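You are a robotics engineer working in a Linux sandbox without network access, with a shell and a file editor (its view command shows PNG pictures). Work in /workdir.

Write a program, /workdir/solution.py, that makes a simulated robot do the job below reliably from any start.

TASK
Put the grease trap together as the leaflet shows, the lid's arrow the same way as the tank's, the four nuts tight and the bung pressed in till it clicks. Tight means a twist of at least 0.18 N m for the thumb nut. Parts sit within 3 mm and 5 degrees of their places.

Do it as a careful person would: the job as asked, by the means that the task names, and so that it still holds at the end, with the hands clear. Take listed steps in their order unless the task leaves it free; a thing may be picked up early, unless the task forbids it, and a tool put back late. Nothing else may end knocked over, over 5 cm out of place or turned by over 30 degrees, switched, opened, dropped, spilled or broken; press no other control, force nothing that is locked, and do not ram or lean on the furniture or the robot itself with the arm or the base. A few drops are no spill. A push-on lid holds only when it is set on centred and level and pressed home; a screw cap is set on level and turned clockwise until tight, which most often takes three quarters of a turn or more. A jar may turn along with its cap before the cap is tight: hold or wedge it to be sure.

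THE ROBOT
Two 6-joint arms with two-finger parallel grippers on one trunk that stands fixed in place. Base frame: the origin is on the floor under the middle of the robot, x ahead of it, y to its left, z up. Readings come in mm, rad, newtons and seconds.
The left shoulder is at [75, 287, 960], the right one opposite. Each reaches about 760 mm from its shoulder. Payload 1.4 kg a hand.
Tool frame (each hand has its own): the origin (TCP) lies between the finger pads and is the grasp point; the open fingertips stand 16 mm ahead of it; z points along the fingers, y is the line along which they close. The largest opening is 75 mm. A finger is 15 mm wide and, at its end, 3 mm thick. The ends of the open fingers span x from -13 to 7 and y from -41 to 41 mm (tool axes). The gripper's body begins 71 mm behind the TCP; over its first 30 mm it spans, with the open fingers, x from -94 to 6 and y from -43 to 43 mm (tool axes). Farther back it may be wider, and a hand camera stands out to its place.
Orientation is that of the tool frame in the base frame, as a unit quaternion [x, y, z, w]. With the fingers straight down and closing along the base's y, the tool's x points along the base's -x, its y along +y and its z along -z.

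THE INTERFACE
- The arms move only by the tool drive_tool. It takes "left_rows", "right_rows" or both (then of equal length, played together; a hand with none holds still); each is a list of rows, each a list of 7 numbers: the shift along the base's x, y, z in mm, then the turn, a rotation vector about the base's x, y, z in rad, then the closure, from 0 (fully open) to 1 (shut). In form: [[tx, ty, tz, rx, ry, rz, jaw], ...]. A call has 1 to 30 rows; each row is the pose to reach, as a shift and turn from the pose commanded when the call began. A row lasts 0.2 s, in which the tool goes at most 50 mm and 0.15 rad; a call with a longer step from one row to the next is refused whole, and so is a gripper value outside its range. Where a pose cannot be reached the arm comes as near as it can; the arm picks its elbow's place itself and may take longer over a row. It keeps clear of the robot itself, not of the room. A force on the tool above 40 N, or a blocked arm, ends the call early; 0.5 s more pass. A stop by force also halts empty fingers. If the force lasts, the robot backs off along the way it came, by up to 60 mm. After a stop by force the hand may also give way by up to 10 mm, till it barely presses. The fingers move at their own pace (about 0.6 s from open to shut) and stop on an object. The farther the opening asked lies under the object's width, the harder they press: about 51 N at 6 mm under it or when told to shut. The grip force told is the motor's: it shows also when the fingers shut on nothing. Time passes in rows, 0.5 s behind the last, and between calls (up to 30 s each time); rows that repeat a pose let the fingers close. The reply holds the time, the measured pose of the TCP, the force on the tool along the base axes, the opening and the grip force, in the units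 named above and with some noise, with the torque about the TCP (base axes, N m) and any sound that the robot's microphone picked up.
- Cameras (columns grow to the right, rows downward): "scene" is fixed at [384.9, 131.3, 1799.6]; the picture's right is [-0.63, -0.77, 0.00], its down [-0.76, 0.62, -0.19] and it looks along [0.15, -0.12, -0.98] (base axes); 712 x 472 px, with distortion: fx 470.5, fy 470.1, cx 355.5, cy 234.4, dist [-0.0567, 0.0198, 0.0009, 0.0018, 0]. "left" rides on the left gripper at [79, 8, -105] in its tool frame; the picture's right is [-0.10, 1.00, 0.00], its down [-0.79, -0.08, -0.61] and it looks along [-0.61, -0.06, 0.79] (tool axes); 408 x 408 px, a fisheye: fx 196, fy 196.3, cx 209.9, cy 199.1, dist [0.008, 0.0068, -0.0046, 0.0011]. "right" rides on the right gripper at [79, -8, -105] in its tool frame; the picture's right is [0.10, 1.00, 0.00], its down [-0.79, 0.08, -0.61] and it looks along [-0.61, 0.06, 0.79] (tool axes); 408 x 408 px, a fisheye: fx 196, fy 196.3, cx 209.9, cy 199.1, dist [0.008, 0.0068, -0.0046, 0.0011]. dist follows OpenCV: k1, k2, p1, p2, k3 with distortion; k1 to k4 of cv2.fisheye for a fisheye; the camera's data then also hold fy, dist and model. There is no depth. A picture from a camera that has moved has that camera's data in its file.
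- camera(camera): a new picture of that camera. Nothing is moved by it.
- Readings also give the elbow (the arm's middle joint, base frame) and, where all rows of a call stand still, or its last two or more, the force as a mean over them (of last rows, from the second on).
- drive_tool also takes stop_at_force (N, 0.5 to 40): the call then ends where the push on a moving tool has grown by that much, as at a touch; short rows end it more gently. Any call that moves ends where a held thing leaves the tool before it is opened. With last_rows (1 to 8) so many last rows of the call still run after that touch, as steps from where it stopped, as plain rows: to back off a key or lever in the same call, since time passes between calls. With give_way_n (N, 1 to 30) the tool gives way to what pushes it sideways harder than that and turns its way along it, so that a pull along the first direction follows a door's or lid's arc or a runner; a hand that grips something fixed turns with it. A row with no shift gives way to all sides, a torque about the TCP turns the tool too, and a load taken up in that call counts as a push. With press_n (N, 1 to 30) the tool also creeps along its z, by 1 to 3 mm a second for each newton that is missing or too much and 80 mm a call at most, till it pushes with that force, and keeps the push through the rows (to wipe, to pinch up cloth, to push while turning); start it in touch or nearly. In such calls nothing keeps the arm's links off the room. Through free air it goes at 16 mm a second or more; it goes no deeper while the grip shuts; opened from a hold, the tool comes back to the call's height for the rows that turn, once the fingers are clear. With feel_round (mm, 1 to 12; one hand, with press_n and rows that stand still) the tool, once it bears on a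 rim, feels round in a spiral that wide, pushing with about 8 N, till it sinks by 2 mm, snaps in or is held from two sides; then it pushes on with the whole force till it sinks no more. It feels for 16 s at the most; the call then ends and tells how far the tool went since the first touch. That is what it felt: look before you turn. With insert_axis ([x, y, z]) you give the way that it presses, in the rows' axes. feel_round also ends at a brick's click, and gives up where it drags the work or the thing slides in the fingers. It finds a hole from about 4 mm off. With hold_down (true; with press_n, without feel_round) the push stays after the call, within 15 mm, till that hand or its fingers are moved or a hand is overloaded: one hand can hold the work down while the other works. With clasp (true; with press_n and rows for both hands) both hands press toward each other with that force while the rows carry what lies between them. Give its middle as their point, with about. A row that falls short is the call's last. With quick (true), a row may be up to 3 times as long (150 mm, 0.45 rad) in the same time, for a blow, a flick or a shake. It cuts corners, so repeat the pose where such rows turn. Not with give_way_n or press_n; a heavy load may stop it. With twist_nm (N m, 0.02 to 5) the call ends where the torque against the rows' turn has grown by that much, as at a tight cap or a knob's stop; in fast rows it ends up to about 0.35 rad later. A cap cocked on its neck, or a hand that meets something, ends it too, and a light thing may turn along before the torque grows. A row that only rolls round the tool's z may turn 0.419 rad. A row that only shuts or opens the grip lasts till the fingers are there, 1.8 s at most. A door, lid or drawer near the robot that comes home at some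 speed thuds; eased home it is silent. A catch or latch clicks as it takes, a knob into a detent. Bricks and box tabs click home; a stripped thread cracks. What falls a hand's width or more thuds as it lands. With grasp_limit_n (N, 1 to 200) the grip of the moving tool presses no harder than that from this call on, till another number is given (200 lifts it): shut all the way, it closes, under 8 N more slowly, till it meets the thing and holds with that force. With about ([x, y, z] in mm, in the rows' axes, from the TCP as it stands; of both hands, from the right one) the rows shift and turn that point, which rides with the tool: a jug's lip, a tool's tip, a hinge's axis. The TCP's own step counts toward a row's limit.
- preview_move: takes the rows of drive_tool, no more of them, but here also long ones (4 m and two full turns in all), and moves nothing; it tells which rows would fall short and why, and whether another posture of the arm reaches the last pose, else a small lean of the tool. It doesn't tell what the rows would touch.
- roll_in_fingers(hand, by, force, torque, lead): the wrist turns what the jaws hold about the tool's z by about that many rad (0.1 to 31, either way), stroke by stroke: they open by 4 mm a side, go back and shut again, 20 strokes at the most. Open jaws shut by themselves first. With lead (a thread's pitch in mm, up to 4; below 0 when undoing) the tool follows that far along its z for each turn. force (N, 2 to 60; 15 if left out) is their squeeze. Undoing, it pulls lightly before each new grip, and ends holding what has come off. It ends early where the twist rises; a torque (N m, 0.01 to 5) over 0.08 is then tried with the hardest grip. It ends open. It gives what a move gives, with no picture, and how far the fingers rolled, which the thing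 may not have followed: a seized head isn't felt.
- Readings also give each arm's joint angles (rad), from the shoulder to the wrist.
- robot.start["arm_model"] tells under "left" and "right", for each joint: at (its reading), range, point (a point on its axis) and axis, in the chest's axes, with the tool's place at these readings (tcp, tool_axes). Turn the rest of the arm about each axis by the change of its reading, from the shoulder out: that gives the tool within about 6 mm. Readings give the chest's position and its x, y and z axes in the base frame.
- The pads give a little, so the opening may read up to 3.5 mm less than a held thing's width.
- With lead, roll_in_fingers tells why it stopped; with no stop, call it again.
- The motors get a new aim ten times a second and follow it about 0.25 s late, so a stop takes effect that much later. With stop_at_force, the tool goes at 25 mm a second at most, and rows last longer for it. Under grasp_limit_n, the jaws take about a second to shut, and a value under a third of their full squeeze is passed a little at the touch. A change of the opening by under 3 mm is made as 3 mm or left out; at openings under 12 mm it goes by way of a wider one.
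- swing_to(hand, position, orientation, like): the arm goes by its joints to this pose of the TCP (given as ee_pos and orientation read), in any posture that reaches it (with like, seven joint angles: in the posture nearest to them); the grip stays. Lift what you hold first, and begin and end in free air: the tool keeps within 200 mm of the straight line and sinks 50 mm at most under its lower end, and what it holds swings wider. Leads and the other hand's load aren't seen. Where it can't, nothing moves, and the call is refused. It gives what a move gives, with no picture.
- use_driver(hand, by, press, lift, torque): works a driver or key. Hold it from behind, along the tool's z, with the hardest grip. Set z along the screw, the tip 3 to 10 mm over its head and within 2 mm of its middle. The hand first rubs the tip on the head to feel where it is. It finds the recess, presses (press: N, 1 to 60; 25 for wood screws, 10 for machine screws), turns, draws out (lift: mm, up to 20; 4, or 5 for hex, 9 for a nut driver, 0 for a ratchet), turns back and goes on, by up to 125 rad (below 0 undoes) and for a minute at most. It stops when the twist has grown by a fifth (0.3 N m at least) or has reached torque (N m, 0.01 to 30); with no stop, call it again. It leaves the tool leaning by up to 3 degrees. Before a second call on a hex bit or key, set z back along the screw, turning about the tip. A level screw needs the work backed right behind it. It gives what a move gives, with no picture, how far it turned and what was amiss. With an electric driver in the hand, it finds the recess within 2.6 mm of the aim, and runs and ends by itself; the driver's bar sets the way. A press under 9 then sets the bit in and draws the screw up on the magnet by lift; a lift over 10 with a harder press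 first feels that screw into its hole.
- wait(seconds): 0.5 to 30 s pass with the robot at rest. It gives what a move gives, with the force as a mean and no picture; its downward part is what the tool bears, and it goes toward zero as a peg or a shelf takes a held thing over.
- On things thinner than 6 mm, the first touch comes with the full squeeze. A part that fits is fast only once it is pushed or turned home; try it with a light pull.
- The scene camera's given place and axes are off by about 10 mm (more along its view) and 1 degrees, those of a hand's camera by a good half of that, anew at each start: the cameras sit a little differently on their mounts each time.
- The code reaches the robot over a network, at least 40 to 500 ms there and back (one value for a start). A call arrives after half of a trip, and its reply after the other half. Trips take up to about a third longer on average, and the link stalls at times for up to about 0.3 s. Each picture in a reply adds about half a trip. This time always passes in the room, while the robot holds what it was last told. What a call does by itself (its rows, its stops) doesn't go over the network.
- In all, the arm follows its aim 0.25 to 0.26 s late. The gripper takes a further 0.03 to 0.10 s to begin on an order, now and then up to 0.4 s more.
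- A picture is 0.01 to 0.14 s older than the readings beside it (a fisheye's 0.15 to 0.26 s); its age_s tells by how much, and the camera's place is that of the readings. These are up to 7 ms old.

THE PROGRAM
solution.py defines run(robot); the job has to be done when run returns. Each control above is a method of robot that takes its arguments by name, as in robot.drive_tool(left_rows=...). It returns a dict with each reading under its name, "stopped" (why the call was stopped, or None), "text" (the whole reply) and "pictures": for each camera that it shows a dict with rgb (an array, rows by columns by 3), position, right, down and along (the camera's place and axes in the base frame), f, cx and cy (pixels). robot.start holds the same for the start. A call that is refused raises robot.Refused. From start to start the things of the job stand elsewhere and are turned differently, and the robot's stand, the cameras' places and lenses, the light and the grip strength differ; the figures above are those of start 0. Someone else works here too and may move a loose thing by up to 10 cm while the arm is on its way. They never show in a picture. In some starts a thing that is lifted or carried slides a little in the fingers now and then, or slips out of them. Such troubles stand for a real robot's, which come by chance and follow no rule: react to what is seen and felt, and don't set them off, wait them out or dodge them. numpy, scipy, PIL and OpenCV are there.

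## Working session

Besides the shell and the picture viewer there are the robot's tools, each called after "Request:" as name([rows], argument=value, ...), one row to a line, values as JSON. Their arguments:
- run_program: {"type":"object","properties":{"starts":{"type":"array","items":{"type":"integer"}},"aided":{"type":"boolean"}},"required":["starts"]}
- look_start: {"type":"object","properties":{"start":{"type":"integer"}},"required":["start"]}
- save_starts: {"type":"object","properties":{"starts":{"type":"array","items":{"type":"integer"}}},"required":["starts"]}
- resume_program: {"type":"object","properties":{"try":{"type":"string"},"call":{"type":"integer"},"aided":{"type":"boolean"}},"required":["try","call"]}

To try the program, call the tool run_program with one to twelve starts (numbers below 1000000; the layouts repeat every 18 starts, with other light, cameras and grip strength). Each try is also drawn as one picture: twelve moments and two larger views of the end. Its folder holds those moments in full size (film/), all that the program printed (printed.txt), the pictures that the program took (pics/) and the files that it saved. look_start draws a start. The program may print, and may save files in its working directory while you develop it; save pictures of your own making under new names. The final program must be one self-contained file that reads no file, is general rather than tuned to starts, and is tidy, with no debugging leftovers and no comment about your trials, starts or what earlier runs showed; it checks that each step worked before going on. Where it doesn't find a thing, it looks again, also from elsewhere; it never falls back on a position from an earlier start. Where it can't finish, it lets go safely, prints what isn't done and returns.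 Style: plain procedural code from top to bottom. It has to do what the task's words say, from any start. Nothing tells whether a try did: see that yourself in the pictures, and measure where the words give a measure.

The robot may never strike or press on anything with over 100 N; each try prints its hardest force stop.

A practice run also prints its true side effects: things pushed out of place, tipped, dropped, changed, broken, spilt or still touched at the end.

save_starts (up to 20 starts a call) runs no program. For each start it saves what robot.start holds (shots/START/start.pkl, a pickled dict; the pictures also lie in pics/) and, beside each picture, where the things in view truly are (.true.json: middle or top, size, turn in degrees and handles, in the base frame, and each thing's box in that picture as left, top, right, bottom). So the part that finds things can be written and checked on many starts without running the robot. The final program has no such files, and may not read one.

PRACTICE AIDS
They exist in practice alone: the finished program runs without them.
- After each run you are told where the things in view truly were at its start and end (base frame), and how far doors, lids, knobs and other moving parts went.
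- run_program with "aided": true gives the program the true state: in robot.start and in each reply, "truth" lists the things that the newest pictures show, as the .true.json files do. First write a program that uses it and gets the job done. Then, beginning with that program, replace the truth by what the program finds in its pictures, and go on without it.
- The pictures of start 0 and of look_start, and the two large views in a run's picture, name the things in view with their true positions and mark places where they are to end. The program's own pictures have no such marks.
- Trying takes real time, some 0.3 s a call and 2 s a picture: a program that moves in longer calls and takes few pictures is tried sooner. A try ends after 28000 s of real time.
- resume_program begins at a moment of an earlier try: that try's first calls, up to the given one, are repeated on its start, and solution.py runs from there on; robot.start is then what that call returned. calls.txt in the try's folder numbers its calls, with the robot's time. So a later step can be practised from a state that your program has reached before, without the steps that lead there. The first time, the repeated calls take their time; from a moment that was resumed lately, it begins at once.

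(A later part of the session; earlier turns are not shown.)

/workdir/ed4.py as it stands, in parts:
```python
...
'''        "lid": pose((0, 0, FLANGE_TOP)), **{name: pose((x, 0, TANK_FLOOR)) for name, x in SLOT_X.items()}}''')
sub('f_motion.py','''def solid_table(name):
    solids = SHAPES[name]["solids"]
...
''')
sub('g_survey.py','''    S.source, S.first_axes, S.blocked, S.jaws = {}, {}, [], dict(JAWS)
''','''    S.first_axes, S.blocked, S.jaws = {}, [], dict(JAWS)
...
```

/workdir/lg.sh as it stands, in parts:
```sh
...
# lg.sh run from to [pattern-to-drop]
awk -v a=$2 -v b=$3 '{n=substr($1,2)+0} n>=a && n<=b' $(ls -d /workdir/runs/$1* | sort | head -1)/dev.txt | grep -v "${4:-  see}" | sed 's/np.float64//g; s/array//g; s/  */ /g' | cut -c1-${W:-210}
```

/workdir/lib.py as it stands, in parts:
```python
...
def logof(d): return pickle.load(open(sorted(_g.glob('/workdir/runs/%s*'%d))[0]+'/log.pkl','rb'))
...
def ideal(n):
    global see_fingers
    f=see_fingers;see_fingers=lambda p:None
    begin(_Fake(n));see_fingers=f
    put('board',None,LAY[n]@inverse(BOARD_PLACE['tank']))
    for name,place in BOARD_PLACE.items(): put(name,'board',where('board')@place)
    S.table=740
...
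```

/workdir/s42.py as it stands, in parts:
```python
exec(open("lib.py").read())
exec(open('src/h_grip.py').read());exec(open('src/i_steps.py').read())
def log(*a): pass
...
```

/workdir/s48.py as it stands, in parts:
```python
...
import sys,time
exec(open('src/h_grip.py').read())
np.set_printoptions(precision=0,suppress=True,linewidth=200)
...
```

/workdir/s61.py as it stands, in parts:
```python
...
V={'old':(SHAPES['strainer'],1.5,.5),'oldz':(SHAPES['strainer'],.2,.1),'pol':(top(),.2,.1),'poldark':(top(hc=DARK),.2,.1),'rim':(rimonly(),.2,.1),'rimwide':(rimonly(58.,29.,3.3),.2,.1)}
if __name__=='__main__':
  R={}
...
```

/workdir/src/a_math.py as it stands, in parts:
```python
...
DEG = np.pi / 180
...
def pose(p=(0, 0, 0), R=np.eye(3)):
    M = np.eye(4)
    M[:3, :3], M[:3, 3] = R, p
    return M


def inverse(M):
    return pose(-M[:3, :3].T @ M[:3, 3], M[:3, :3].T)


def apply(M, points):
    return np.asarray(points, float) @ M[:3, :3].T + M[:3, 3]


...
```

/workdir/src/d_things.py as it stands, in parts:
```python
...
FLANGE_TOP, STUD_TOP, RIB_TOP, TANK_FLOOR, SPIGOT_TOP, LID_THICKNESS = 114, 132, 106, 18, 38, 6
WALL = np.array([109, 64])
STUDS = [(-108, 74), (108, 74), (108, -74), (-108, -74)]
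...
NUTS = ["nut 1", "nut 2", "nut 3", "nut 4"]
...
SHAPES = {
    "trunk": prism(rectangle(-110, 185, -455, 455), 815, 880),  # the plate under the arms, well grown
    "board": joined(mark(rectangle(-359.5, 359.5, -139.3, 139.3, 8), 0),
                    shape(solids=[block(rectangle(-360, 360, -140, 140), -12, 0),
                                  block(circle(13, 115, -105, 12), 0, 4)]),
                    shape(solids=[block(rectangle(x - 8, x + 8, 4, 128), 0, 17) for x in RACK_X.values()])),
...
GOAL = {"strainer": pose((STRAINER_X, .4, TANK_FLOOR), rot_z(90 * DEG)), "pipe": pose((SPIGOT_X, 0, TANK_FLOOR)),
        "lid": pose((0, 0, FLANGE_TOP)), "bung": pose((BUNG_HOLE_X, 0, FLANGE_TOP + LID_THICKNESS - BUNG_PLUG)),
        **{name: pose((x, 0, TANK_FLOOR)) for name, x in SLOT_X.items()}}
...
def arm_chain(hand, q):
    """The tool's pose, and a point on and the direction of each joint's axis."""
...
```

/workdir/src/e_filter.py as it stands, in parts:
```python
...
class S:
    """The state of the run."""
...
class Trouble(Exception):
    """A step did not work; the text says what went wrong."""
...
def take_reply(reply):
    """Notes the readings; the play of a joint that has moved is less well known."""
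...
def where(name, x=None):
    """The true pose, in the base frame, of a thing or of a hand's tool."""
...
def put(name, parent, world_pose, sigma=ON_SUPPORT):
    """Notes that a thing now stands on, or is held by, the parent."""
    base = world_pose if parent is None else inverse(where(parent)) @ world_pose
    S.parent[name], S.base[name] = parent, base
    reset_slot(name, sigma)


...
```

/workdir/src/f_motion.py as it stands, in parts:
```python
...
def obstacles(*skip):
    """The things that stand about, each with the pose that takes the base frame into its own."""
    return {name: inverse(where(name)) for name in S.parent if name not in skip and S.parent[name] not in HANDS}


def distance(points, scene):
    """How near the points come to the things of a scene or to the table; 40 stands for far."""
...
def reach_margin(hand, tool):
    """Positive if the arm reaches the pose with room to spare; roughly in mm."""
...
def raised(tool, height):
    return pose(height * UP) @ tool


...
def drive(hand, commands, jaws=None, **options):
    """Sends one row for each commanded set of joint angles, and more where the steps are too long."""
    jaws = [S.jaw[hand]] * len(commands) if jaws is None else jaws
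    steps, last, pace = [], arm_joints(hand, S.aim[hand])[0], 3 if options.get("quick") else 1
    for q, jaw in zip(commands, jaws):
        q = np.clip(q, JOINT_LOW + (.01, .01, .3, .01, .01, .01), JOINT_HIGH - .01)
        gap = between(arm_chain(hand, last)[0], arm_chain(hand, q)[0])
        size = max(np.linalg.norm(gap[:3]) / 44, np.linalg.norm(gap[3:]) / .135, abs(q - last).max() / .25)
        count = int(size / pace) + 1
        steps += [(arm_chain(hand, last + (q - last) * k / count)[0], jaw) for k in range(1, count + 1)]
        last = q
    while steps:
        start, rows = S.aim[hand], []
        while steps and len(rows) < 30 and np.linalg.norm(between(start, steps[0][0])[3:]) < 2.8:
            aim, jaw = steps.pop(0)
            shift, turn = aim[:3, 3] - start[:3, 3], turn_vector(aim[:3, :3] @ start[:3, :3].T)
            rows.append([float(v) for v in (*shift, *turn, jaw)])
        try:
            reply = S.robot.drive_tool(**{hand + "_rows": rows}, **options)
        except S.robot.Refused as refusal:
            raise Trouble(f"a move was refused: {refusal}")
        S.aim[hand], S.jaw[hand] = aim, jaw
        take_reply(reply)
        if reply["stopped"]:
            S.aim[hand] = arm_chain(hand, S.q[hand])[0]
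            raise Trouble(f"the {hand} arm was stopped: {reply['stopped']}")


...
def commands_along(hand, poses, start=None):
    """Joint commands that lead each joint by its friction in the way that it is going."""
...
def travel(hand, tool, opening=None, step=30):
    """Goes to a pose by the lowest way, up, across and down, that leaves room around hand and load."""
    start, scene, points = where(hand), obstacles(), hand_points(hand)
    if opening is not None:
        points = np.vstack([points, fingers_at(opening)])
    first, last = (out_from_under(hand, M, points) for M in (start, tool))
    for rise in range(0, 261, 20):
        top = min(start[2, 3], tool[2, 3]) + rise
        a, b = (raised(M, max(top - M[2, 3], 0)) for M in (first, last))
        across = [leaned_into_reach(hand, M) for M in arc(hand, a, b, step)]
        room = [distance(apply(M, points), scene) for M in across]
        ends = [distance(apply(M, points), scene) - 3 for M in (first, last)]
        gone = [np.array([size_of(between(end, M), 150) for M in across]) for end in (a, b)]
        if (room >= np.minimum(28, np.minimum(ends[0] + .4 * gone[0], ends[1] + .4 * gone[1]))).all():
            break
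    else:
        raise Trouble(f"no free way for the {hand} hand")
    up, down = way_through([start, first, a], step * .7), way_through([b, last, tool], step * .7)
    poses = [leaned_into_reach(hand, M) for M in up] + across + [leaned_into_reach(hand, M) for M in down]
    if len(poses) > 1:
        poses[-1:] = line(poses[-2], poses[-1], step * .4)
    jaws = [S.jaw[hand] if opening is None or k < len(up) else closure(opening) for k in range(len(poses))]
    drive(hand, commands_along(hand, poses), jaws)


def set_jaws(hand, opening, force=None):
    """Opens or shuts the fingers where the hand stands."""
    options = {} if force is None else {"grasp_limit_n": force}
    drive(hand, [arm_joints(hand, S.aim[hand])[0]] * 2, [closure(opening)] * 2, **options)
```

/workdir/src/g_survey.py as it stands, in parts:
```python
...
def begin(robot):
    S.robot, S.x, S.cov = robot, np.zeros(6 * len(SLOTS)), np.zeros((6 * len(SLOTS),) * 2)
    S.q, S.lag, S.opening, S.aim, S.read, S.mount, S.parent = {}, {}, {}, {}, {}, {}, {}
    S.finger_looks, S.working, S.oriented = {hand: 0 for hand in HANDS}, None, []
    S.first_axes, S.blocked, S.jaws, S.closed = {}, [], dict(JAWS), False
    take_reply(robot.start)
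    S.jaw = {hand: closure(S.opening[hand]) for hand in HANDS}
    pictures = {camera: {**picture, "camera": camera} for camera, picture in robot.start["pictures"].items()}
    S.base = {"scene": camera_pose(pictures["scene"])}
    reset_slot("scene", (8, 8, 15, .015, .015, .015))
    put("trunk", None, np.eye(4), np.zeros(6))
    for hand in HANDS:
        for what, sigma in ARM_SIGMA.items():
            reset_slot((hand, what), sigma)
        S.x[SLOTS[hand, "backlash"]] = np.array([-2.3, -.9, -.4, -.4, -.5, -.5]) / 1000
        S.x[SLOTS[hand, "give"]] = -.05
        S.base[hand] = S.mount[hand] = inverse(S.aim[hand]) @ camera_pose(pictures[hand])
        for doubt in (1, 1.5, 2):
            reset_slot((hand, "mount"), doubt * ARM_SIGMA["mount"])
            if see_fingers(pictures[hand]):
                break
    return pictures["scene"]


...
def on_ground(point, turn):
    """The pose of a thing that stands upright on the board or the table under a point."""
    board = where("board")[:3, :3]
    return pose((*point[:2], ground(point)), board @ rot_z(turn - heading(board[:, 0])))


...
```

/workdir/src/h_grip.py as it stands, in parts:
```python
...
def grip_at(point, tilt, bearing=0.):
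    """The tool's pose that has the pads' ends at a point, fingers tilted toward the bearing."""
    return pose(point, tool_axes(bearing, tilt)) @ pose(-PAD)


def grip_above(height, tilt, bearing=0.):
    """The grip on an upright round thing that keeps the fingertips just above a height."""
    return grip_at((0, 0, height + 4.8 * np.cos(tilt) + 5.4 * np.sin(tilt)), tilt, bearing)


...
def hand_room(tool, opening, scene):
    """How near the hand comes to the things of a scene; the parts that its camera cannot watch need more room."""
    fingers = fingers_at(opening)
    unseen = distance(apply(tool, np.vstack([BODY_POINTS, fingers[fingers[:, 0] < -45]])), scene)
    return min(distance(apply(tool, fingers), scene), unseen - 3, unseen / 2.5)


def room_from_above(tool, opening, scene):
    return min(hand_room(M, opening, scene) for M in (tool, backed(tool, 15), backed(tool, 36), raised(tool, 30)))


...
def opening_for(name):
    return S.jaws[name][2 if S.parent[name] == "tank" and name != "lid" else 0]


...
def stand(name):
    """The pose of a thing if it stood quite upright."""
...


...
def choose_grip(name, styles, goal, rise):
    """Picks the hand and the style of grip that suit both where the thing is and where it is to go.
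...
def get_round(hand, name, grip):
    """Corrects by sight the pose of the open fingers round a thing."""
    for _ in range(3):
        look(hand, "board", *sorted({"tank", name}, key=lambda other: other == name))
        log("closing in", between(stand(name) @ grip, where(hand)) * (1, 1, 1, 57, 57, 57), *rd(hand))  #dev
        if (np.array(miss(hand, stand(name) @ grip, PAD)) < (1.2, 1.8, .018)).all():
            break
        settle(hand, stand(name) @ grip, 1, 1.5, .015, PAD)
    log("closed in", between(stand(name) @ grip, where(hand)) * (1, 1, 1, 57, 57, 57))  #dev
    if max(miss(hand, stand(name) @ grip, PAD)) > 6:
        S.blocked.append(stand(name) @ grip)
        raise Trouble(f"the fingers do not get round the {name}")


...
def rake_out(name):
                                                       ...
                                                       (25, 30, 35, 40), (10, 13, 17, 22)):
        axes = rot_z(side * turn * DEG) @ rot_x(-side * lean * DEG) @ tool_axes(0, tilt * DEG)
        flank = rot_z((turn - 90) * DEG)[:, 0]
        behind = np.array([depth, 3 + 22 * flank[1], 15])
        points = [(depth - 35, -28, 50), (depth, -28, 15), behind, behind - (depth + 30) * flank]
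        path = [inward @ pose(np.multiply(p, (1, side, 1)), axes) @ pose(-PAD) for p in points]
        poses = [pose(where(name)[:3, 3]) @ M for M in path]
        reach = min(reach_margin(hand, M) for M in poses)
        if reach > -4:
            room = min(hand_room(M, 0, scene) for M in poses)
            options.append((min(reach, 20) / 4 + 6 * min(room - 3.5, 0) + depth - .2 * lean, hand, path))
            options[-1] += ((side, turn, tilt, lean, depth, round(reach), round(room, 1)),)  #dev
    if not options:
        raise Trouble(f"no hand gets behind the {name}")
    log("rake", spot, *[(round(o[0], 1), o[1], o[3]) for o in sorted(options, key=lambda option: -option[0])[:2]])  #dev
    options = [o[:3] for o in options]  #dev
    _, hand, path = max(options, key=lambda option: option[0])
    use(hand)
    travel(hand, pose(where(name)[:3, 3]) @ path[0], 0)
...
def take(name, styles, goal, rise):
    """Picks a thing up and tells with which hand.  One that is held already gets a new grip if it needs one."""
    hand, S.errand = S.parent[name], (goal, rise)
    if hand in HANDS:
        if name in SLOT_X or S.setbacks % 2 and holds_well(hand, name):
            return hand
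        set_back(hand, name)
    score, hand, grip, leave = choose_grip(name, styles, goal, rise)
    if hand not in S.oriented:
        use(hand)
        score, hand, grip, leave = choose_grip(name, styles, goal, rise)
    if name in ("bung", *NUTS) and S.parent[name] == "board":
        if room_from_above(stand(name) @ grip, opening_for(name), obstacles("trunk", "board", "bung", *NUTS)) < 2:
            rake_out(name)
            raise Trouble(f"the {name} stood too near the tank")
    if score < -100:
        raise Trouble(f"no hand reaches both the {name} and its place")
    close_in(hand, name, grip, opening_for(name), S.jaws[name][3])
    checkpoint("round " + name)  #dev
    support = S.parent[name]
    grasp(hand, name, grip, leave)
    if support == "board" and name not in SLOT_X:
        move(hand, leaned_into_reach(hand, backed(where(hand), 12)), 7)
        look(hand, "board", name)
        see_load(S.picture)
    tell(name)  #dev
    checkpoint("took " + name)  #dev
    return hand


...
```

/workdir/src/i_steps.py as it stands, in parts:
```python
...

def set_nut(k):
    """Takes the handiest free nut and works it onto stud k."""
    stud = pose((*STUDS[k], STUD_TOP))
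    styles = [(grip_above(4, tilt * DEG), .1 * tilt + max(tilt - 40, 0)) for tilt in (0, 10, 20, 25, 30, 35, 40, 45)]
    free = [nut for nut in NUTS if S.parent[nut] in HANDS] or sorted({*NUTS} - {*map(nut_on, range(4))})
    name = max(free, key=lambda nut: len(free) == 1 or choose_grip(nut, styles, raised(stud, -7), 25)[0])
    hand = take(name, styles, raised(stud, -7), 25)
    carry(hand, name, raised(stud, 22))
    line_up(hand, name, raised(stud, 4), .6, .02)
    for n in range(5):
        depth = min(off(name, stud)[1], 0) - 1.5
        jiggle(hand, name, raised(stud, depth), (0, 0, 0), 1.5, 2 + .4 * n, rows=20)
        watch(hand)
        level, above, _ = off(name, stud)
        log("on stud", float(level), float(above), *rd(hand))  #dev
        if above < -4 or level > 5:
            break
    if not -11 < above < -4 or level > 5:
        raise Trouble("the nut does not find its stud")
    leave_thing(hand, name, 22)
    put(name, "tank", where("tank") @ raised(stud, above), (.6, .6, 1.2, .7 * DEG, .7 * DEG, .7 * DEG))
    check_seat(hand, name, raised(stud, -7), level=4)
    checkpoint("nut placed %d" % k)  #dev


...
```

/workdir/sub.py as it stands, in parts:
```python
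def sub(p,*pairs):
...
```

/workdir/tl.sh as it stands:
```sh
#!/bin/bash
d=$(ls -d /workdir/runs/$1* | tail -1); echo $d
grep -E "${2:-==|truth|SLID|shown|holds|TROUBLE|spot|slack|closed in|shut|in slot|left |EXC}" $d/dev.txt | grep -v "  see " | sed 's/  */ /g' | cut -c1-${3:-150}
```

```bash
cd /workdir && export OMP_NUM_THREADS=1 OPENBLAS_NUM_THREADS=1 && cat > ed5.py <<'E'
from sub import sub
sub('f_motion.py','''        if reply["stopped"]:
            S.aim[hand] = arm_chain(hand, S.q[hand])[0]
            raise Trouble(f"the {hand} arm was stopped: {reply['stopped']}")
''','''        if reply["stopped"] or "out of reach" in reply["text"]:
            S.aim[hand], S.adrift[hand] = arm_chain(hand, S.q[hand])[0], True
        if reply["stopped"]:
            raise Trouble(f"the {hand} arm was stopped: {reply['stopped']}")


def anchor(hand):
    """Rows count from the pose last commanded, which a stop leaves in doubt; this commands it outright."""
    position, turn = S.aim[hand][:3, 3], Rotation.from_matrix(S.aim[hand][:3, :3])
    try:
        take_reply(S.robot.swing_to(hand=hand, position=position.tolist(), orientation=turn.as_quat().tolist(),
                                    like=S.reply[hand + "_joint angles"]))
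    except S.robot.Refused:
        return
    S.adrift[hand] = False
''','''    drive(hand, commands_along(hand, poses), jaws)


def set_jaws''','''    drive(hand, commands_along(hand, poses), jaws)
    if S.adrift.get(hand):
        anchor(hand)


def set_jaws''')
sub('g_survey.py','S.read, S.mount, S.parent = {}, {}, {}, {}, {}, {}, {}','S.read, S.mount, S.parent, S.adrift = ({} for _ in range(8))')
E
python3 ed5.py; sed -i 's/    S.robot = robot; DEV\[.n.\] = RESUME\[0\]/    S.adrift=getattr(S,"adrift",{}); S.robot = robot; DEV["n"] = RESUME[0]/' dev/wrap.py; grep -n adrift dev/wrap.py
python3 - <<'E'
# what has the co-worker moved so far
import glob,pickle,re,numpy as np
for d in sorted(glob.glob('/workdir/runs/0[3-7]*')):
    try: t=open(d+'/dev.txt').read()
    except: continue
    m=re.findall(r'TROUBLE .*?the ([a-z0-9 ]+?) (has moved|was not where)',t)
    if m and d.split('/')[-1][:3] in ('058','059','060','074','054','049'): print(d[-12:],sorted(set(x[0] for x in m)),end='; ')
E
```

```text
59:    S.adrift=getattr(S,"adrift",{}); S.robot = robot; DEV["n"] = RESUME[0]; take_reply(robot.wait(seconds=.5)); return True
049_start130 ['nut 4']; 049_start134 ['nut 3']; 058_start145 ['nut 3']; 058_start149 ['strainer']; 058_start150 ['nut 3']; 059_start156 ['nut 2']; 059_start158 ['strainer']; 059_start162 ['nut 1']; 060_start178 ['nut 4']; 060_start187 ['screen']; 074_start197 ['nut 4']; 074_start202 ['nut 1']; 074_start206 ['screen']; 
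```

```bash
cd /workdir && export OMP_NUM_THREADS=1 OPENBLAS_NUM_THREADS=1 && cat > s75.py <<'E'
from lib import *
import lib,sys
from multiprocessing import Pool
lib.log=lambda *a:None
def styles_for(name,neg):
    ex=(-20,-10) if neg else ()
    if name in NUTS: return [(grip_above(4, tilt * DEG), .1 * tilt + max(tilt - 40, 0) if tilt>=0 else -.3*tilt) for tilt in (*ex,0, 10, 20, 25, 30, 35, 40, 45)],25
    if name=='bung': return [(grip_above(13, tilt * DEG), .15 * tilt if tilt>=0 else -.3*tilt) for tilt in (*ex,*range(0, 41, 5))],30
    if name=='pipe': return [(grip_at((0, 0, z), tilt * DEG), (.05 * tilt if tilt>=0 else -.3*tilt) + .4 * (z - 60)) for tilt in (*ex,*range(0, 56, 5)) for z in (60, 66, 72)],105
def job(n):
    rng=np.random.default_rng(n);out=[]
    for name in ('nut 1','nut 4','bung'):
        ideal(n)
        for o in GOAL:
            if o!='bung': put(o,'tank',where('tank')@GOAL[o])
        for k,o in enumerate([o for o in NUTS if o!=name][:4]): put(o,'tank',where('tank')@pose((*STUDS[k],120)))
        home=where(name);goal=GOAL['bung'] if name=='bung' else pose((*STUDS[3],125))
        for k in range(14):
            a,r=rng.uniform(0,6.283),rng.uniform(50,100)
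            M=on_ground(home[:3,3]+(r*np.cos(a),r*np.sin(a),0),0)
            if M[2,3]<750: continue
            if distance(apply(M,SHAPES[name]['edges'][:,:3]*(1,1,.5)+(0,0,5)),obstacles(name,'board','trunk'))<2: continue
            put(name,'board',M);res=[]
            for neg in (0,1):
                st,rise=styles_for(name,neg)
                sc,hand,grip,leave=choose_grip(name,st,goal,rise);tool=stand(name)@grip;o=opening_for(name)
                res.append((round(sc),hand[0],round(np.arctan2(-leave[2,0],-leave[2,2])/DEG),round(reach_margin(hand,tool)),round(room_from_above(tool,o,{'trunk':np.eye(4)}),1),round(room_from_above(tool,o,obstacles('trunk','board','bung',*NUTS)),1)))
                if res[0][0]>3: break
            out.append((n,name,M[:2,3].round(),apply(inverse(where('tank')),M[:3,3])[:2].round(),res))
    return out
if __name__=='__main__':
    R=sum(Pool(2).map(job,range(18)),[]);print(len(R))
    for r in R:
        if r[4][0][4]<2 or r[4][0][5]<2 or r[4][0][3]<0: print(*r[:4],*[' '.join(map(str,x))+' |' for x in r[4]])
E
time python3 s75.py > o0.txt; wc -l o0.txt; head -120 o0.txt
```

```text
135 o0.txt
398
0 nut 1 [462. -36.] [ -39. -105.] -26 l 35 105 15.0 -5.6 | -6 l -10 24 13.1 1.5 |
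0 nut 1 [457.  12.] [ -86. -113.] -21 l 40 133 15.1 -3.8 | -6 l -10 29 13.1 4.7 |
0 nut 1 [475.  -6.] [-69. -94.] -29 l 40 125 15.1 -5.8 | -14 l -20 38 11.6 1.4 |
0 nut 1 [524.  51.] [-128.  -48.] -31 l 45 120 15.2 -5.1 | -15 l -20 19 11.6 4.2 |
0 nut 4 [472. -63.] [-12. -94.] -25 l 25 31 14.9 -5.5 | -25 l 25 31 14.9 -5.5 |
0 nut 4 [ 477. -155.] [ 79. -84.] -27 r 30 165 15.0 -5.9 | -27 r 30 165 15.0 -5.9 |
0 nut 4 [ 453. -164.] [  90. -107.] -28 l 40 41 15.1 -5.8 | -28 l 40 41 15.1 -5.8 |
0 bung [ 479. -144.] [ 69. -83.] -29 r 30 151 16.0 -5.8 | -29 r 30 151 16.0 -5.8 |
0 bung [442. -95.] [  21. -122.] -20 r 40 175 16.0 -3.2 | -5 r -20 72 16.0 9.8 |
0 bung [ 481. -210.] [134. -77.] -27 r 40 138 16.0 -4.4 | -5 r -20 68 16.0 8.7 |
1 nut 1 [331. 437.] [-138.  -50.] -1 l 0 51 14.8 -0.0 | 0 l -10 71 13.1 6.6 |
1 nut 1 [227. 439.] [-211. -123.] 0 l 0 71 0.2 5.1 | 2 l -10 158 5.7 13.1 |
1 nut 1 [317. 413.] [-130.  -77.] 5 l 0 42 13.5 1.4 |
1 nut 1 [354. 340.] [ -52. -101.] -14 l 0 88 14.8 -3.2 | -9 l -10 55 13.1 -1.0 |
1 nut 4 [470. 250.] [ 93. -81.] -14 l 0 67 14.8 -3.3 | -11 l -20 51 11.6 3.5 |
1 nut 4 [415. 282.] [ 32. -98.] -14 l 0 67 14.8 -3.2 | 0 l -10 30 13.1 3.9 |
1 bung [455. 268.] [ 70. -79.] -27 l 10 122 16.0 -5.9 | -16 l -20 45 16.0 0.5 |
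2 nut 1 [203. 387.] [-205. -171.] -5 l 0 69 -1.2 6.0 | 2 l -10 110 1.1 1.2 |
2 nut 1 [207. 391.] [-205. -166.] -5 l 0 74 -1.2 5.4 | 1 l -10 82 3.7 6.0 |
2 nut 1 [362. 336.] [ -52. -106.] -14 l 0 141 14.8 -3.2 | 0 l -10 57 13.1 4.0 |
2 nut 4 [458. 269.] [ 65. -93.] -18 l 0 95 14.8 -3.2 | 0 l -10 30 13.1 3.4 |
2 nut 4 [457. 266.] [ 66. -96.] -22 l 0 87 14.8 -5.2 | 0 l -10 33 13.1 4.8 |
2 bung [488. 248.] [102. -89.] -18 l 0 44 16.0 -3.2 | 9 l -10 37 16.0 4.4 |
3 nut 1 [340. 406.] [-116.  -86.] -15 l 0 29 14.8 -3.2 | 0 l -10 49 13.1 1.3 |
3 nut 1 [215. 408.] [-196. -182.] -5 l 0 91 -1.2 6.7 | 2 l -10 131 5.7 5.4 |
3 nut 4 [422. 313.] [  8. -81.] -24 l 0 115 14.8 -5.8 | -15 l -20 24 11.6 -1.3 |
3 nut 4 [374. 318.] [ -26. -115.] -11 l 0 49 14.8 -2.3 | 0 l -10 68 13.1 4.7 |
3 bung [490. 218.] [124. -88.] -15 l 0 62 16.0 -2.7 | 10 l -10 23 16.0 5.2 |
3 bung [483. 234.] [108. -83.] -27 l 0 47 16.0 -5.8 | 1 l -10 44 16.0 2.2 |
4 nut 1 [324. 323.] [ -57. -114.] 0 l 0 48 14.8 0.3 | 0 l -10 124 13.1 1.6 |
4 nut 1 [307. 342.] [ -82. -114.] -1 l 0 34 14.8 0.0 | 0 l -10 104 13.1 1.3 |
4 nut 1 [172. 388.] [-209. -179.] -81 l 0 39 -19.6 9.6 | -32 l -20 103 -6.1 -3.1 |
4 nut 1 [322. 343.] [ -73. -103.] -14 l 0 86 14.8 -3.2 | -2 l -10 56 13.1 0.7 |
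4 nut 1 [348. 331.] [-46. -92.] -15 l 0 41 14.8 -3.2 | -8 l -10 5 13.1 1.2 |
4 nut 4 [368. 316.] [-21. -88.] -16 l 0 50 14.8 -3.6 | -11 l -20 32 11.6 5.3 |
4 nut 4 [405. 288.] [ 25. -81.] -23 l 0 117 14.8 -5.3 | -11 l -20 43 11.6 2.3 |
4 bung [474. 221.] [121. -78.] -24 l 10 23 16.0 -4.8 | 10 l -10 38 16.0 3.9 |
4 bung [426. 231.] [  80. -106.] 1 l 0 41 16.0 1.0 | 10 l -10 57 16.0 7.0 |
4 bung [426. 252.] [ 65. -91.] -16 l 0 121 16.0 -3.3 | -1 l -20 60 16.0 6.3 |
5 nut 1 [509. 111.] [-155.  -52.] -16 l 45 79 15.2 -1.0 | -3 l -10 40 13.1 4.7 |
5 nut 1 [453.  44.] [ -88. -108.] -22 l 40 159 15.1 -4.1 | -4 l -10 20 13.1 3.8 |
5 nut 4 [ 449. -136.] [  92. -112.] -22 r 45 141 15.2 -2.7 | -22 r 45 141 15.2 -2.7 |
5 nut 4 [464. -31.] [-13. -97.] -26 l 20 42 14.9 -6.0 | -12 l -20 34 11.6 4.0 |
5 bung [ 480. -106.] [ 62. -81.] -29 r 25 121 16.0 -5.7 | -29 r 25 121 16.0 -5.7 |
6 nut 1 [530.  64.] [-126.  -65.] -29 l 35 65 15.0 -5.9 | -17 l -20 25 11.6 7.6 |
6 nut 1 [547.  76.] [-139.  -49.] -29 l 40 89 15.1 -5.8 | -17 l -20 29 11.6 7.4 |
6 nut 1 [490.  -9.] [-50. -99.] -27 l 35 93 15.0 -5.6 | -17 l -20 34 11.6 3.1 |
6 nut 1 [490.  12.] [ -71. -100.] -27 l 35 106 15.0 -5.6 | -17 l -20 28 11.6 3.6 |
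6 nut 4 [479. -54.] [  -4. -106.] -25 l 25 37 14.9 -5.5 | -22 l -20 7 11.6 6.0 |
6 nut 4 [ 495. -121.] [ 61. -84.] -29 l 40 40 15.1 -6.0 | -29 l 40 40 15.1 -6.0 |
6 nut 4 [ 487. -151.] [ 92. -90.] -29 l 40 29 15.1 -6.0 | -29 l 40 29 15.1 -6.0 |
6 nut 4 [490. -86.] [ 27. -92.] -28 r 35 148 15.0 -5.9 | -28 r 35 148 15.0 -5.9 |
6 nut 4 [469. -58.] [   1. -115.] -18 r 40 155 15.1 -3.2 | -18 r 40 155 15.1 -3.2 |
7 nut 1 [230. 462.] [-207. -102.] 2 l 10 93 3.7 1.0 | 2 l 10 93 3.7 1.0 |
7 nut 1 [350. 376.] [-60. -83.] -22 l 0 63 14.8 -4.9 | -22 l 0 63 14.8 -4.9 |
7 nut 1 [349. 370.] [-58. -88.] -16 l 0 67 14.8 -3.6 | -11 l -20 52 11.6 -0.3 |
7 nut 1 [333. 390.] [-82. -84.] -29 l 40 32 -0.3 -5.8 | -23 l -20 37 11.6 -3.1 |
7 nut 4 [381. 343.] [-16. -86.] -15 l 0 32 14.8 -3.2 | -15 l 0 32 14.8 -3.2 |
7 nut 4 [456. 275.] [ 85. -84.] -24 l 0 80 14.8 -5.8 | -6 l -10 28 13.1 -0.3 |
8 nut 1 [356. 459.] [-123.  -73.] -14 l 0 105 14.8 -3.2 | -1 l -10 71 13.1 3.9 |
8 nut 1 [357. 419.] [-92. -98.] -16 l 0 35 14.8 -3.5 | -15 l -20 13 11.6 2.8 |
8 nut 4 [458. 325.] [ 45. -81.] -25 l 0 111 14.8 -5.8 | -25 l 0 111 14.8 -5.8 |
8 nut 4 [418. 357.] [ -5. -91.] -16 l 0 78 14.8 -3.5 | -16 l 0 78 14.8 -3.5 |
8 bung [520. 273.] [126. -67.] -20 l 0 25 16.0 -3.2 | 5 l -10 7 16.0 4.7 |
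8 bung [434. 322.] [  32. -102.] -21 l 0 134 16.0 -3.2 | -1 l -20 75 16.0 4.3 |
8 bung [487. 278.] [100. -90.] -21 l 0 52 16.0 -3.2 | 4 l -10 23 16.0 2.8 |
8 bung [421. 313.] [  31. -117.] -8 l 0 49 16.0 0.1 | 9 l -10 66 16.0 5.9 |
9 nut 1 [473.  25.] [ -81. -100.] -27 l 35 127 15.0 -5.6 | -13 l -20 29 11.6 4.5 |
9 nut 1 [490.  -2.] [-55. -82.] -29 r 35 100 15.0 -6.0 | -25 l -20 32 11.6 -3.3 |
9 nut 1 [500.  83.] [-141.  -77.] -19 l 40 112 15.1 -3.2 | -4 l -10 43 13.1 5.4 |
9 nut 1 [520.  75.] [-133.  -56.] -29 l 40 130 15.1 -6.0 | -5 l -10 20 13.1 4.4 |
9 nut 4 [ 468. -134.] [ 78. -97.] -28 l 40 55 15.1 -6.0 | -28 l 40 55 15.1 -6.0 |
9 nut 4 [488. -38.] [-19. -82.] -27 l 25 41 14.9 -5.9 | -27 l 25 41 14.9 -5.9 |
9 nut 4 [461. -63.] [   7. -108.] -26 l 25 39 14.9 -5.5 | -17 l -20 10 11.6 7.6 |
9 bung [ 475. -165.] [109. -88.] -25 r 30 170 16.0 -5.0 | -25 r 30 170 16.0 -5.0 |
9 bung [ 483. -100.] [ 44. -84.] -29 r 30 138 16.0 -5.8 | -29 r 30 138 16.0 -5.8 |
10 nut 1 [184. 384.] [-220. -171.] -34 l 0 47 -8.1 10.2 | -9 l -10 82 -1.4 3.7 |
10 nut 1 [325. 409.] [-130.  -60.] -19 l 0 36 14.8 -4.3 | -2 l -10 58 9.8 0.8 |
10 nut 1 [332. 413.] [-127.  -52.] -43 l 10 67 14.8 -9.7 | -11 l -20 77 9.0 0.9 |
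10 nut 4 [442. 274.] [ 48. -85.] -24 l 0 111 14.8 -5.8 | -11 l -20 44 11.6 5.7 |
10 nut 4 [403. 279.] [  14. -107.] -14 l 0 161 14.8 -3.2 | 0 l -10 88 13.1 4.3 |
10 nut 4 [448. 269.] [ 55. -85.] -24 l 0 105 14.8 -5.8 | -11 l -20 45 11.6 5.5 |
10 bung [440. 275.] [ 45. -85.] -22 l 0 121 16.0 -4.5 | -1 l -20 44 16.0 5.8 |
10 bung [476. 245.] [ 92. -85.] -15 l 0 59 16.0 -3.2 | -1 l -20 53 16.0 6.2 |
10 bung [440. 254.] [  58. -101.] -4 l 0 26 16.0 -0.1 | 10 l -10 41 16.0 6.7 |
10 bung [483. 240.] [100. -84.] -15 l 0 51 16.0 -3.2 | -1 l -20 54 16.0 6.5 |
11 nut 1 [351.  95.] [-115.  -88.] -15 l 0 21 14.8 -3.2 | -2 r -10 35 13.1 2.2 |
11 nut 4 [360. -65.] [ 46. -88.] -15 l 0 43 14.8 -3.2 | -6 l -10 29 13.1 -0.1 |
11 nut 4 [355.   7.] [-26. -89.] -15 l 0 53 14.8 -3.2 | -5 l -10 12 13.1 1.3 |
11 nut 4 [350. -60.] [ 40. -97.] -14 l 0 53 14.8 -3.2 | -1 l -10 32 13.1 5.0 |
11 bung [ 354. -106.] [ 86. -96.] -16 r 0 69 16.0 -3.2 | -6 r -20 47 10.3 2.7 |
11 bung [ 347. -109.] [  89. -103.] -16 r 0 71 16.0 -3.2 | -1 r -20 50 7.4 5.5 |
12 nut 1 [350. 376.] [-77. -87.] -20 l 0 9 14.8 -3.4 | -20 l 0 9 14.8 -3.4 |
12 nut 1 [322. 413.] [-123.  -84.] -14 l 0 93 14.8 -3.2 | 0 l -10 114 13.1 1.1 |
12 nut 1 [210. 411.] [-193. -172.] -5 l 0 86 -1.2 3.9 | 2 l -10 128 4.9 3.4 |
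12 nut 1 [356. 330.] [ -38. -111.] -14 l 0 145 14.8 -3.2 | 0 l -10 62 13.1 3.6 |
12 bung [403. 283.] [  28. -106.] -12 l 0 14 16.0 -1.3 | 10 l -10 31 16.0 6.0 |
12 bung [433. 285.] [ 46. -82.] -26 l 0 103 16.0 -5.8 | -14 l -20 39 16.0 0.9 |
12 bung [442. 248.] [ 80. -99.] -26 l 10 132 16.0 -5.9 | 9 l -10 44 16.0 4.0 |
12 bung [502. 230.] [133. -65.] -1 l 0 43 16.0 0.2 | 10 l -10 32 16.0 4.6 |
13 nut 1 [337. 342.] [ -62. -102.] -14 l 0 87 14.8 -3.2 | 0 l -10 55 13.1 2.0 |
13 nut 1 [339. 367.] [-78. -82.] -20 l 0 15 14.8 -3.8 | -20 l 0 15 14.8 -3.8 |
13 nut 4 [405. 305.] [ 12. -82.] -24 l 10 173 14.8 -5.8 | -11 l -20 32 11.6 4.0 |
14 nut 1 [207. 367.] [-196. -180.] -5 l 0 64 -1.2 7.5 | 1 l -10 90 5.7 4.2 |
14 nut 1 [223. 396.] [-200. -148.] -5 l 0 90 -1.2 9.0 | 2 l -10 129 5.7 7.7 |
14 nut 1 [337. 428.] [-129.  -54.] -40 l 10 21 14.8 -8.9 | -6 l -10 6 10.6 2.7 |
14 nut 4 [456. 286.] [ 51. -96.] -14 l 0 114 14.8 -3.2 | 0 l -10 22 13.1 5.8 |
14 nut 4 [449. 298.] [ 39. -90.] -14 l 0 108 14.8 -3.2 | -2 l -10 16 13.1 3.5 |
14 bung [566. 238.] [169. -67.] 1 l 15 31 16.0 0.8 | 7 l -10 17 16.0 4.6 |
15 nut 1 [211. 392.] [-186. -154.] -7 l 0 74 -1.2 -1.7 | -5 l -10 117 -0.5 8.8 |
15 nut 1 [212. 436.] [-217. -123.] -5 l 0 106 -1.2 14.8 | 2 l -10 145 4.4 13.1 |
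15 nut 1 [207. 413.] [-204. -142.] -5 l 0 80 -1.2 -0.4 | 2 l -10 127 3.8 4.8 |
15 nut 4 [384. 313.] [ -9. -84.] -18 l 0 51 14.8 -4.1 | -11 l -20 30 11.6 3.6 |
15 nut 4 [379. 307.] [ -8. -92.] -14 l 0 108 14.8 -3.2 | -1 l -10 19 13.1 1.3 |
15 nut 4 [439. 252.] [ 73. -87.] -25 l 10 137 14.8 -5.8 | -15 l -10 43 13.1 -2.5 |
15 nut 4 [380. 283.] [   9. -108.] -14 l 0 172 14.8 -3.2 | 0 l -10 90 13.1 3.5 |
15 nut 4 [449. 240.] [ 88. -89.] -24 l 0 83 14.8 -5.8 | 0 l -10 47 13.1 1.3 |
15 bung [422. 249.] [  63. -102.] -16 l 0 31 16.0 -3.1 | 10 l -10 48 16.0 5.4 |
15 bung [442. 248.] [ 78. -87.] -26 l 10 132 16.0 -5.9 | -1 l -20 58 16.0 4.9 |
real	7m13.245s
user	13m31.662s
sys	0m0.339s
```

```bash
cd /workdir && awk -F'] ' '{split($3,a," "); if (a[5]<2 || a[4]<0) print}' o0.txt | cut -c1-120; python3 - <<'E'
import sys; sys.path.insert(0,'/workdir')
from lib import *
for n in range(18):
    ideal(n); print(n,{k:where(k)[:2,3].round().tolist() for k in ('nut 1','nut 4','bung','strainer','lid')})
E
```

```text
398
1 nut 1 [227. 439.] [-211. -123.] 0 l 0 71 0.2 5.1 | 2 l -10 158 5.7 13.1 |
2 nut 1 [203. 387.] [-205. -171.] -5 l 0 69 -1.2 6.0 | 2 l -10 110 1.1 1.2 |
2 nut 1 [207. 391.] [-205. -166.] -5 l 0 74 -1.2 5.4 | 1 l -10 82 3.7 6.0 |
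3 nut 1 [215. 408.] [-196. -182.] -5 l 0 91 -1.2 6.7 | 2 l -10 131 5.7 5.4 |
4 nut 1 [172. 388.] [-209. -179.] -81 l 0 39 -19.6 9.6 | -32 l -20 103 -6.1 -3.1 |
7 nut 1 [333. 390.] [-82. -84.] -29 l 40 32 -0.3 -5.8 | -23 l -20 37 11.6 -3.1 |
10 nut 1 [184. 384.] [-220. -171.] -34 l 0 47 -8.1 10.2 | -9 l -10 82 -1.4 3.7 |
12 nut 1 [210. 411.] [-193. -172.] -5 l 0 86 -1.2 3.9 | 2 l -10 128 4.9 3.4 |
14 nut 1 [207. 367.] [-196. -180.] -5 l 0 64 -1.2 7.5 | 1 l -10 90 5.7 4.2 |
14 nut 1 [223. 396.] [-200. -148.] -5 l 0 90 -1.2 9.0 | 2 l -10 129 5.7 7.7 |
15 nut 1 [211. 392.] [-186. -154.] -7 l 0 74 -1.2 -1.7 | -5 l -10 117 -0.5 8.8 |
15 nut 1 [212. 436.] [-217. -123.] -5 l 0 106 -1.2 14.8 | 2 l -10 145 4.4 13.1 |
15 nut 1 [207. 413.] [-204. -142.] -5 l 0 80 -1.2 -0.4 | 2 l -10 127 3.8 4.8 |
17 nut 1 [186. 375.] [-202. -169.] -24 l 0 45 -5.8 5.9 | -10 l -10 81 0.4 -1.6 |
17 nut 1 [210. 374.] [-185. -154.] -13 l 0 69 -1.2 -3.2 | -9 l -20 137 4.5 2.1 |
0 {'nut 1': [425.0, 53.0], 'nut 4': [415.0, -127.0], 'bung': [412.0, -187.0], 'strainer': [437.0, -289.0], 'lid': [537.0, 184.0]}
1 {'nut 1': [270.0, 361.0], 'nut 4': [395.0, 231.0], 'bung': [437.0, 188.0], 'strainer': [528.0, 137.0], 'lid': [251.0, 532.0]}
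2 {'nut 1': [279.0, 353.0], 'nut 4': [415.0, 235.0], 'bung': [460.0, 196.0], 'strainer': [556.0, 153.0], 'lid': [245.0, 522.0]}
3 {'nut 1': [287.0, 375.0], 'nut 4': [400.0, 235.0], 'bung': [438.0, 188.0], 'strainer': [524.0, 129.0], 'lid': [282.0, 547.0]}
4 {'nut 1': [253.0, 350.0], 'nut 4': [378.0, 220.0], 'bung': [420.0, 177.0], 'strainer': [511.0, 126.0], 'lid': [234.0, 521.0]}
5 {'nut 1': [414.0, 81.0], 'nut 4': [414.0, -99.0], 'bung': [414.0, -159.0], 'strainer': [444.0, -259.0], 'lid': [519.0, 218.0]}
6 {'nut 1': [448.0, 70.0], 'nut 4': [433.0, -109.0], 'bung': [428.0, -169.0], 'strainer': [449.0, -271.0], 'lid': [565.0, 198.0]}
7 {'nut 1': [259.0, 373.0], 'nut 4': [391.0, 250.0], 'bung': [435.0, 209.0], 'strainer': [528.0, 163.0], 'lid': [231.0, 543.0]}
8 {'nut 1': [298.0, 413.0], 'nut 4': [414.0, 275.0], 'bung': [452.0, 229.0], 'strainer': [540.0, 172.0], 'lid': [290.0, 586.0]}
9 {'nut 1': [429.0, 72.0], 'nut 4': [419.0, -108.0], 'bung': [416.0, -168.0], 'strainer': [441.0, -270.0], 'lid': [541.0, 203.0]}
10 {'nut 1': [271.0, 340.0], 'nut 4': [407.0, 222.0], 'bung': [452.0, 183.0], 'strainer': [548.0, 140.0], 'lid': [237.0, 509.0]}
11 {'nut 1': [292.0, 102.0], 'nut 4': [301.0, -78.0], 'bung': [304.0, -138.0], 'strainer': [339.0, -236.0], 'lid': [389.0, 244.0]}
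12 {'nut 1': [273.0, 374.0], 'nut 4': [389.0, 236.0], 'bung': [427.0, 190.0], 'strainer': [515.0, 133.0], 'lid': [265.0, 547.0]}
13 {'nut 1': [260.0, 352.0], 'nut 4': [392.0, 229.0], 'bung': [436.0, 188.0], 'strainer': [529.0, 142.0], 'lid': [232.0, 522.0]}
14 {'nut 1': [284.0, 351.0], 'nut 4': [427.0, 243.0], 'bung': [475.0, 206.0], 'strainer': [573.0, 170.0], 'lid': [237.0, 517.0]}
15 {'nut 1': [258.0, 353.0], 'nut 4': [383.0, 223.0], 'bung': [425.0, 180.0], 'strainer': [516.0, 129.0], 'lid': [239.0, 524.0]}
16 {'nut 1': [296.0, 386.0], 'nut 4': [417.0, 252.0], 'bung': [457.0, 207.0], 'strainer': [546.0, 153.0], 'lid': [282.0, 558.0]}
17 {'nut 1': [259.0, 339.0], 'nut 4': [393.0, 219.0], 'bung': [437.0, 179.0], 'strainer': [531.0, 134.0], 'lid': [227.0, 509.0]}
```

```bash
cd /workdir && grep -ah "\] rake" runs/*/dev.txt | sed 's/np.float64//g' | cut -c1-150 | head -30
```

```text
[926] rake [ 34.1 -97.8  -0.5] (19.0, 'left', (-1, 60, 40, 40, 22, 122, (4.7))) (19.0, 'left', (-1, 75, 25, 40, 22, 94, (4.9)))
[615] rake [ 15.9 -89.2   0.1] (10.0, 'left', (-1, 75, 25, 40, 13, 39, (4.7))) (10.0, 'left', (-1, 105, -5, 40, 13, 84, (3.8)))
[613] rake [ 37.2 -91.5  -0. ] (14.0, 'left', (-1, 75, 25, 40, 17, 83, (3.6))) ((13.8), 'left', (-1, 60, 40, 40, 17, 57, (3.5)))
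[610] rake [-187.4 -132.8   -0.7] ((-173.2), 'left', (1, 60, -5, 25, 22, 74, (-29.0))) ((-176.8), 'left', (1, 75, -5, 25, 22, 53, (-29.6)))
[628] rake [-187.1 -134.2   -0.6] ((-172.6), 'left', (1, 60, -5, 25, 22, 72, (-28.9))) ((-177.5), 'left', (1, 60, -5, 25, 17, 70, (-28.9)))
[646] rake [-187.3 -134.    -0.5] ((-172.3), 'left', (1, 60, -5, 25, 22, 72, (-28.9))) ((-177.2), 'left', (1, 60, -5, 25, 17, 70, (-28.9)))
[664] rake [-187.7 -134.7    0.3] ((-167.3), 'left', (1, 60, -5, 25, 22, 72, (-28.1))) ((-172.3), 'left', (1, 60, -5, 25, 17, 69, (-28.0)))
```

```bash
cd /workdir && export OMP_NUM_THREADS=1 OPENBLAS_NUM_THREADS=1 && cat > ed5.py <<'E'
from sub import sub
sub('h_grip.py','5.4 * np.sin(tilt))','5.4 * np.sin(abs(tilt)))',
'''        if reach > -4:
            room = min(hand_room(M, 0, scene) for M in poses)
            options''','''        room = min(hand_room(M, 0, scene) for M in poses) if reach > -4 else -np.inf
        if room > -4:
            options''',
'''    if name in ("bung", *NUTS) and S.parent[name] == "board":
''','''    near_tank = (abs(apply(inverse(where("tank")), where(name)[:3, 3])[:2]) < WALL + 68).all()
    if name in ("bung", *NUTS) and S.parent[name] == "board" and near_tank:
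''',
'''raise Trouble(f"the fingers do not get round the {name}")''','''raise Trouble("the fingers do not get to their grip")''')
sub('i_steps.py','''def set_nut(k):
    """Takes the handiest free nut and works it onto stud k."""
    stud = pose((*STUDS[k], STUD_TOP))
    styles = [(grip_above(4, tilt * DEG), .1 * tilt + max(tilt - 40, 0)) for tilt in (0, 10, 20, 25, 30, 35, 40, 45)]
''','''def nut_styles(name):
    """The grips for a nut; close to the robot's trunk, the fingers may also be tilted back."""
    tilts = [0, 10, 20, 25, 30, 35, 40, 45] + ([-10, -20] if where(name)[0, 3] < 240 else [])
    return [(grip_above(4, tilt * DEG), .1 * abs(tilt) + max(tilt - 40, 0)) for tilt in tilts]


def set_nut(k):
    """Takes the handiest free nut and works it onto stud k."""
    stud = pose((*STUDS[k], STUD_TOP))
''','choose_grip(nut, styles, raised(stud, -7), 25)[0])','choose_grip(nut, nut_styles(nut), raised(stud, -7), 25)[0])',
'hand = take(name, styles, raised(stud, -7), 25)','hand = take(name, nut_styles(name), raised(stud, -7), 25)')
E
python3 ed5.py; python3 build.py dev/full.py 074_start202 603
```

```text
/workdir/runs/074_start202
```

Request:
resume_program(try="074_start202", call=603, aided=true)

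```text
start 202: the program ran to its end; ended at 1357 s after 184 calls; force stops 0; side effects: none; picture: runs/077_start202/film.png
truly, at the start (base frame, mm): grease trap tank middle [446.0, 362.0, 818.0], turned -46.0 degrees; perforated screen middle [665.0, 171.0, 797.0], turned -46.0 degrees; arched baffle middle [595.0, 243.0, 798.0], turned -46.0 degrees; low weir middle [630.0, 207.0, 788.0], turned -46.0 degrees; crumb strainer middle [511.0, 127.0, 798.0], turned 44.0 degrees; outlet pipe middle [588.0, 48.0, 792.0], turned -46.0 degrees; trap lid middle [233.0, 521.0, 768.0], turned 44.0 degrees; thumb nut middle [253.0, 350.0, 761.0], turned -46.0 degrees; thumb nut middle [295.0, 307.0, 761.0], turned -46.0 degrees; thumb nut middle [337.0, 264.0, 761.0], turned -46.0 degrees; thumb nut middle [378.0, 221.0, 761.0], turned -46.0 degrees; inspection bung middle [420.0, 177.0, 765.0], turned -46.0 degrees; white parts board middle [415.0, 333.0, 754.0], turned -46.0 degrees
truly, at the end (base frame, mm): grease trap tank middle [445.0, 362.0, 818.0], turned -46.0 degrees; trap lid middle [445.0, 363.0, 881.0], turned -46.0 degrees; thumb nut middle [317.0, 389.0, 880.0], turned -118.0 degrees; thumb nut middle [467.0, 233.0, 880.0], turned -63.0 degrees; thumb nut middle [574.0, 336.0, 880.0], turned -42.0 degrees; thumb nut middle [424.0, 492.0, 880.0], turned -13.0 degrees; inspection bung middle [501.0, 305.0, 877.0], turned 78.0 degrees; white parts board middle [415.0, 333.0, 754.0], turned -46.0 degrees; tart middle [200.0, 741.0, 754.0], turned -168.0 degrees
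near left nut: the nut 1 has moved
nut 1: tightened with 0.53 N m
The grease trap is put together.
```

```bash
cd /workdir && awk -F'[][]' '$2>=601 && $2<=608' runs/074_start202/dev.txt | sed 's/  */ /g' | cut -c1-170 | head -40; ./tl.sh 077 "plan|closed in|TROUBLE|== " 170; export OMP_NUM_THREADS=1; python3 - <<'E'
from lib import *
L=logof('074_start202')
for p in L['pics']:
    if 560<p['n']<612: print(p['n'],[t['centre'] for t in p['truth'] if 'nut' in t['name'] and t['centre'][2]<800])
E
```

```text
[601] == done near right nut t=1051 real=982
[601] plan nut 1 11.22 left lean 0.0 [0. 0. 8.8] 0.00 take reach/room 67 2.90 short 0 leave reach/room [95, 75] 7.80
[603] see left board True 452 0.77 [-0.6 0.6 0.1 0.1 0. 0.1]
[603] see left board True 94 0.81 [-0.1 0.4 0.1 0.1 0. 0. ]
[603] see left tank True 308 0.85 [-0.4 0.1 -0.1 -0.1 -0. -0. ]
[603] guess nut 1 [236.4 370.8 750. ] -46.03 47 0.91 19.43
[603] see left nut 1 True 48 0.91 [ 1.1 -0. 0.2 0. 0.1 0.3]
[603] TROUBLE near left nut the nut 1 has moved
[603] == trouble near left nut t=1058 real=986
[605] plan nut 1 10.19 left lean 0.0 [0. 0. 8.8] 0.00 take reach/room 78 2.50 short 0 leave reach/room [95, 75] 7.80
[608] see left board True 497 0.78 [-0.2 -1. 0.3 -0.1 -0.1 0. ]
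[608] see left board True 136 0.78 [ 0.2 -0.6 -0.2 -0.1 -0.1 0.1]
[608] see left tank True 316 0.88 [-1. 0.4 0.7 0.1 -0. 0. ]
[608] guess nut 1 [223.3 396. 750. ] -45.78 40 0.90 15.04
[608] guess nut 1 [223.3 396. 751. ] -45.78 40 0.89 14.52
[608] see left nut 1 True 40 0.90 [-2. -0.2 -0.1 -0. -0. 0.1]
[608] TROUBLE near left nut the nut 1 has moved
[608] == trouble near left nut t=1072 real=993
/workdir/runs/077_start202
[604] plan nut 1 10.19 left lean 0.0 [0. 0. 8.8] 0.00 take reach/room 78 2.50 short 0 leave reach/room [95, 75] 7.80
[607] TROUBLE near left nut the nut 1 has moved
[607] == trouble near left nut t=1069 real=603
[609] plan nut 1 9.11 left lean 0.0 [0. 0. 9.7] 10.00 take reach/room 130 2.40 short 0 leave reach/room [59, 40] 6.80
[621] closed in [ 1.3 0.1 -0.5 0.2 -0.3 -0.3]
[621] == round nut 1 t=1089 real=615
[625] == took nut 1 t=1094 real=619
[645] == nut placed 3 t=1122 real=646
[732] == done near left nut t=1290 real=763
[732] plan bung 15.57 left lean 0.0 [ 0. 0. 17.8] 0.00 take reach/room 103 6.40 short 0 leave reach/room [38, 21] 5.60
[743] closed in [ 0.2 0.2 1.3 -0.2 -0.3 -0.1]
[743] == round bung t=1307 real=773
[747] == took bung t=1312 real=777
[786] == done bung t=1353 real=817
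[787] == done clearing the hands t=1357 real=818
563 [[253.0, 350.0, 761.0]]
567 [[253.0, 350.0, 761.0]]
571 [[253.0, 350.0, 761.0]]
575 [[253.0, 350.0, 761.0]]
579 [[253.0, 350.0, 761.0]]
583 [[253.0, 350.0, 761.0]]
587 [[253.0, 350.0, 761.0]]
591 [[253.0, 350.0, 761.0]]
595 [[253.0, 350.0, 761.0]]
597 [[253.0, 350.0, 761.0]]
603 [[219.0, 404.0, 761.0]]
608 [[219.0, 404.0, 761.0]]
```

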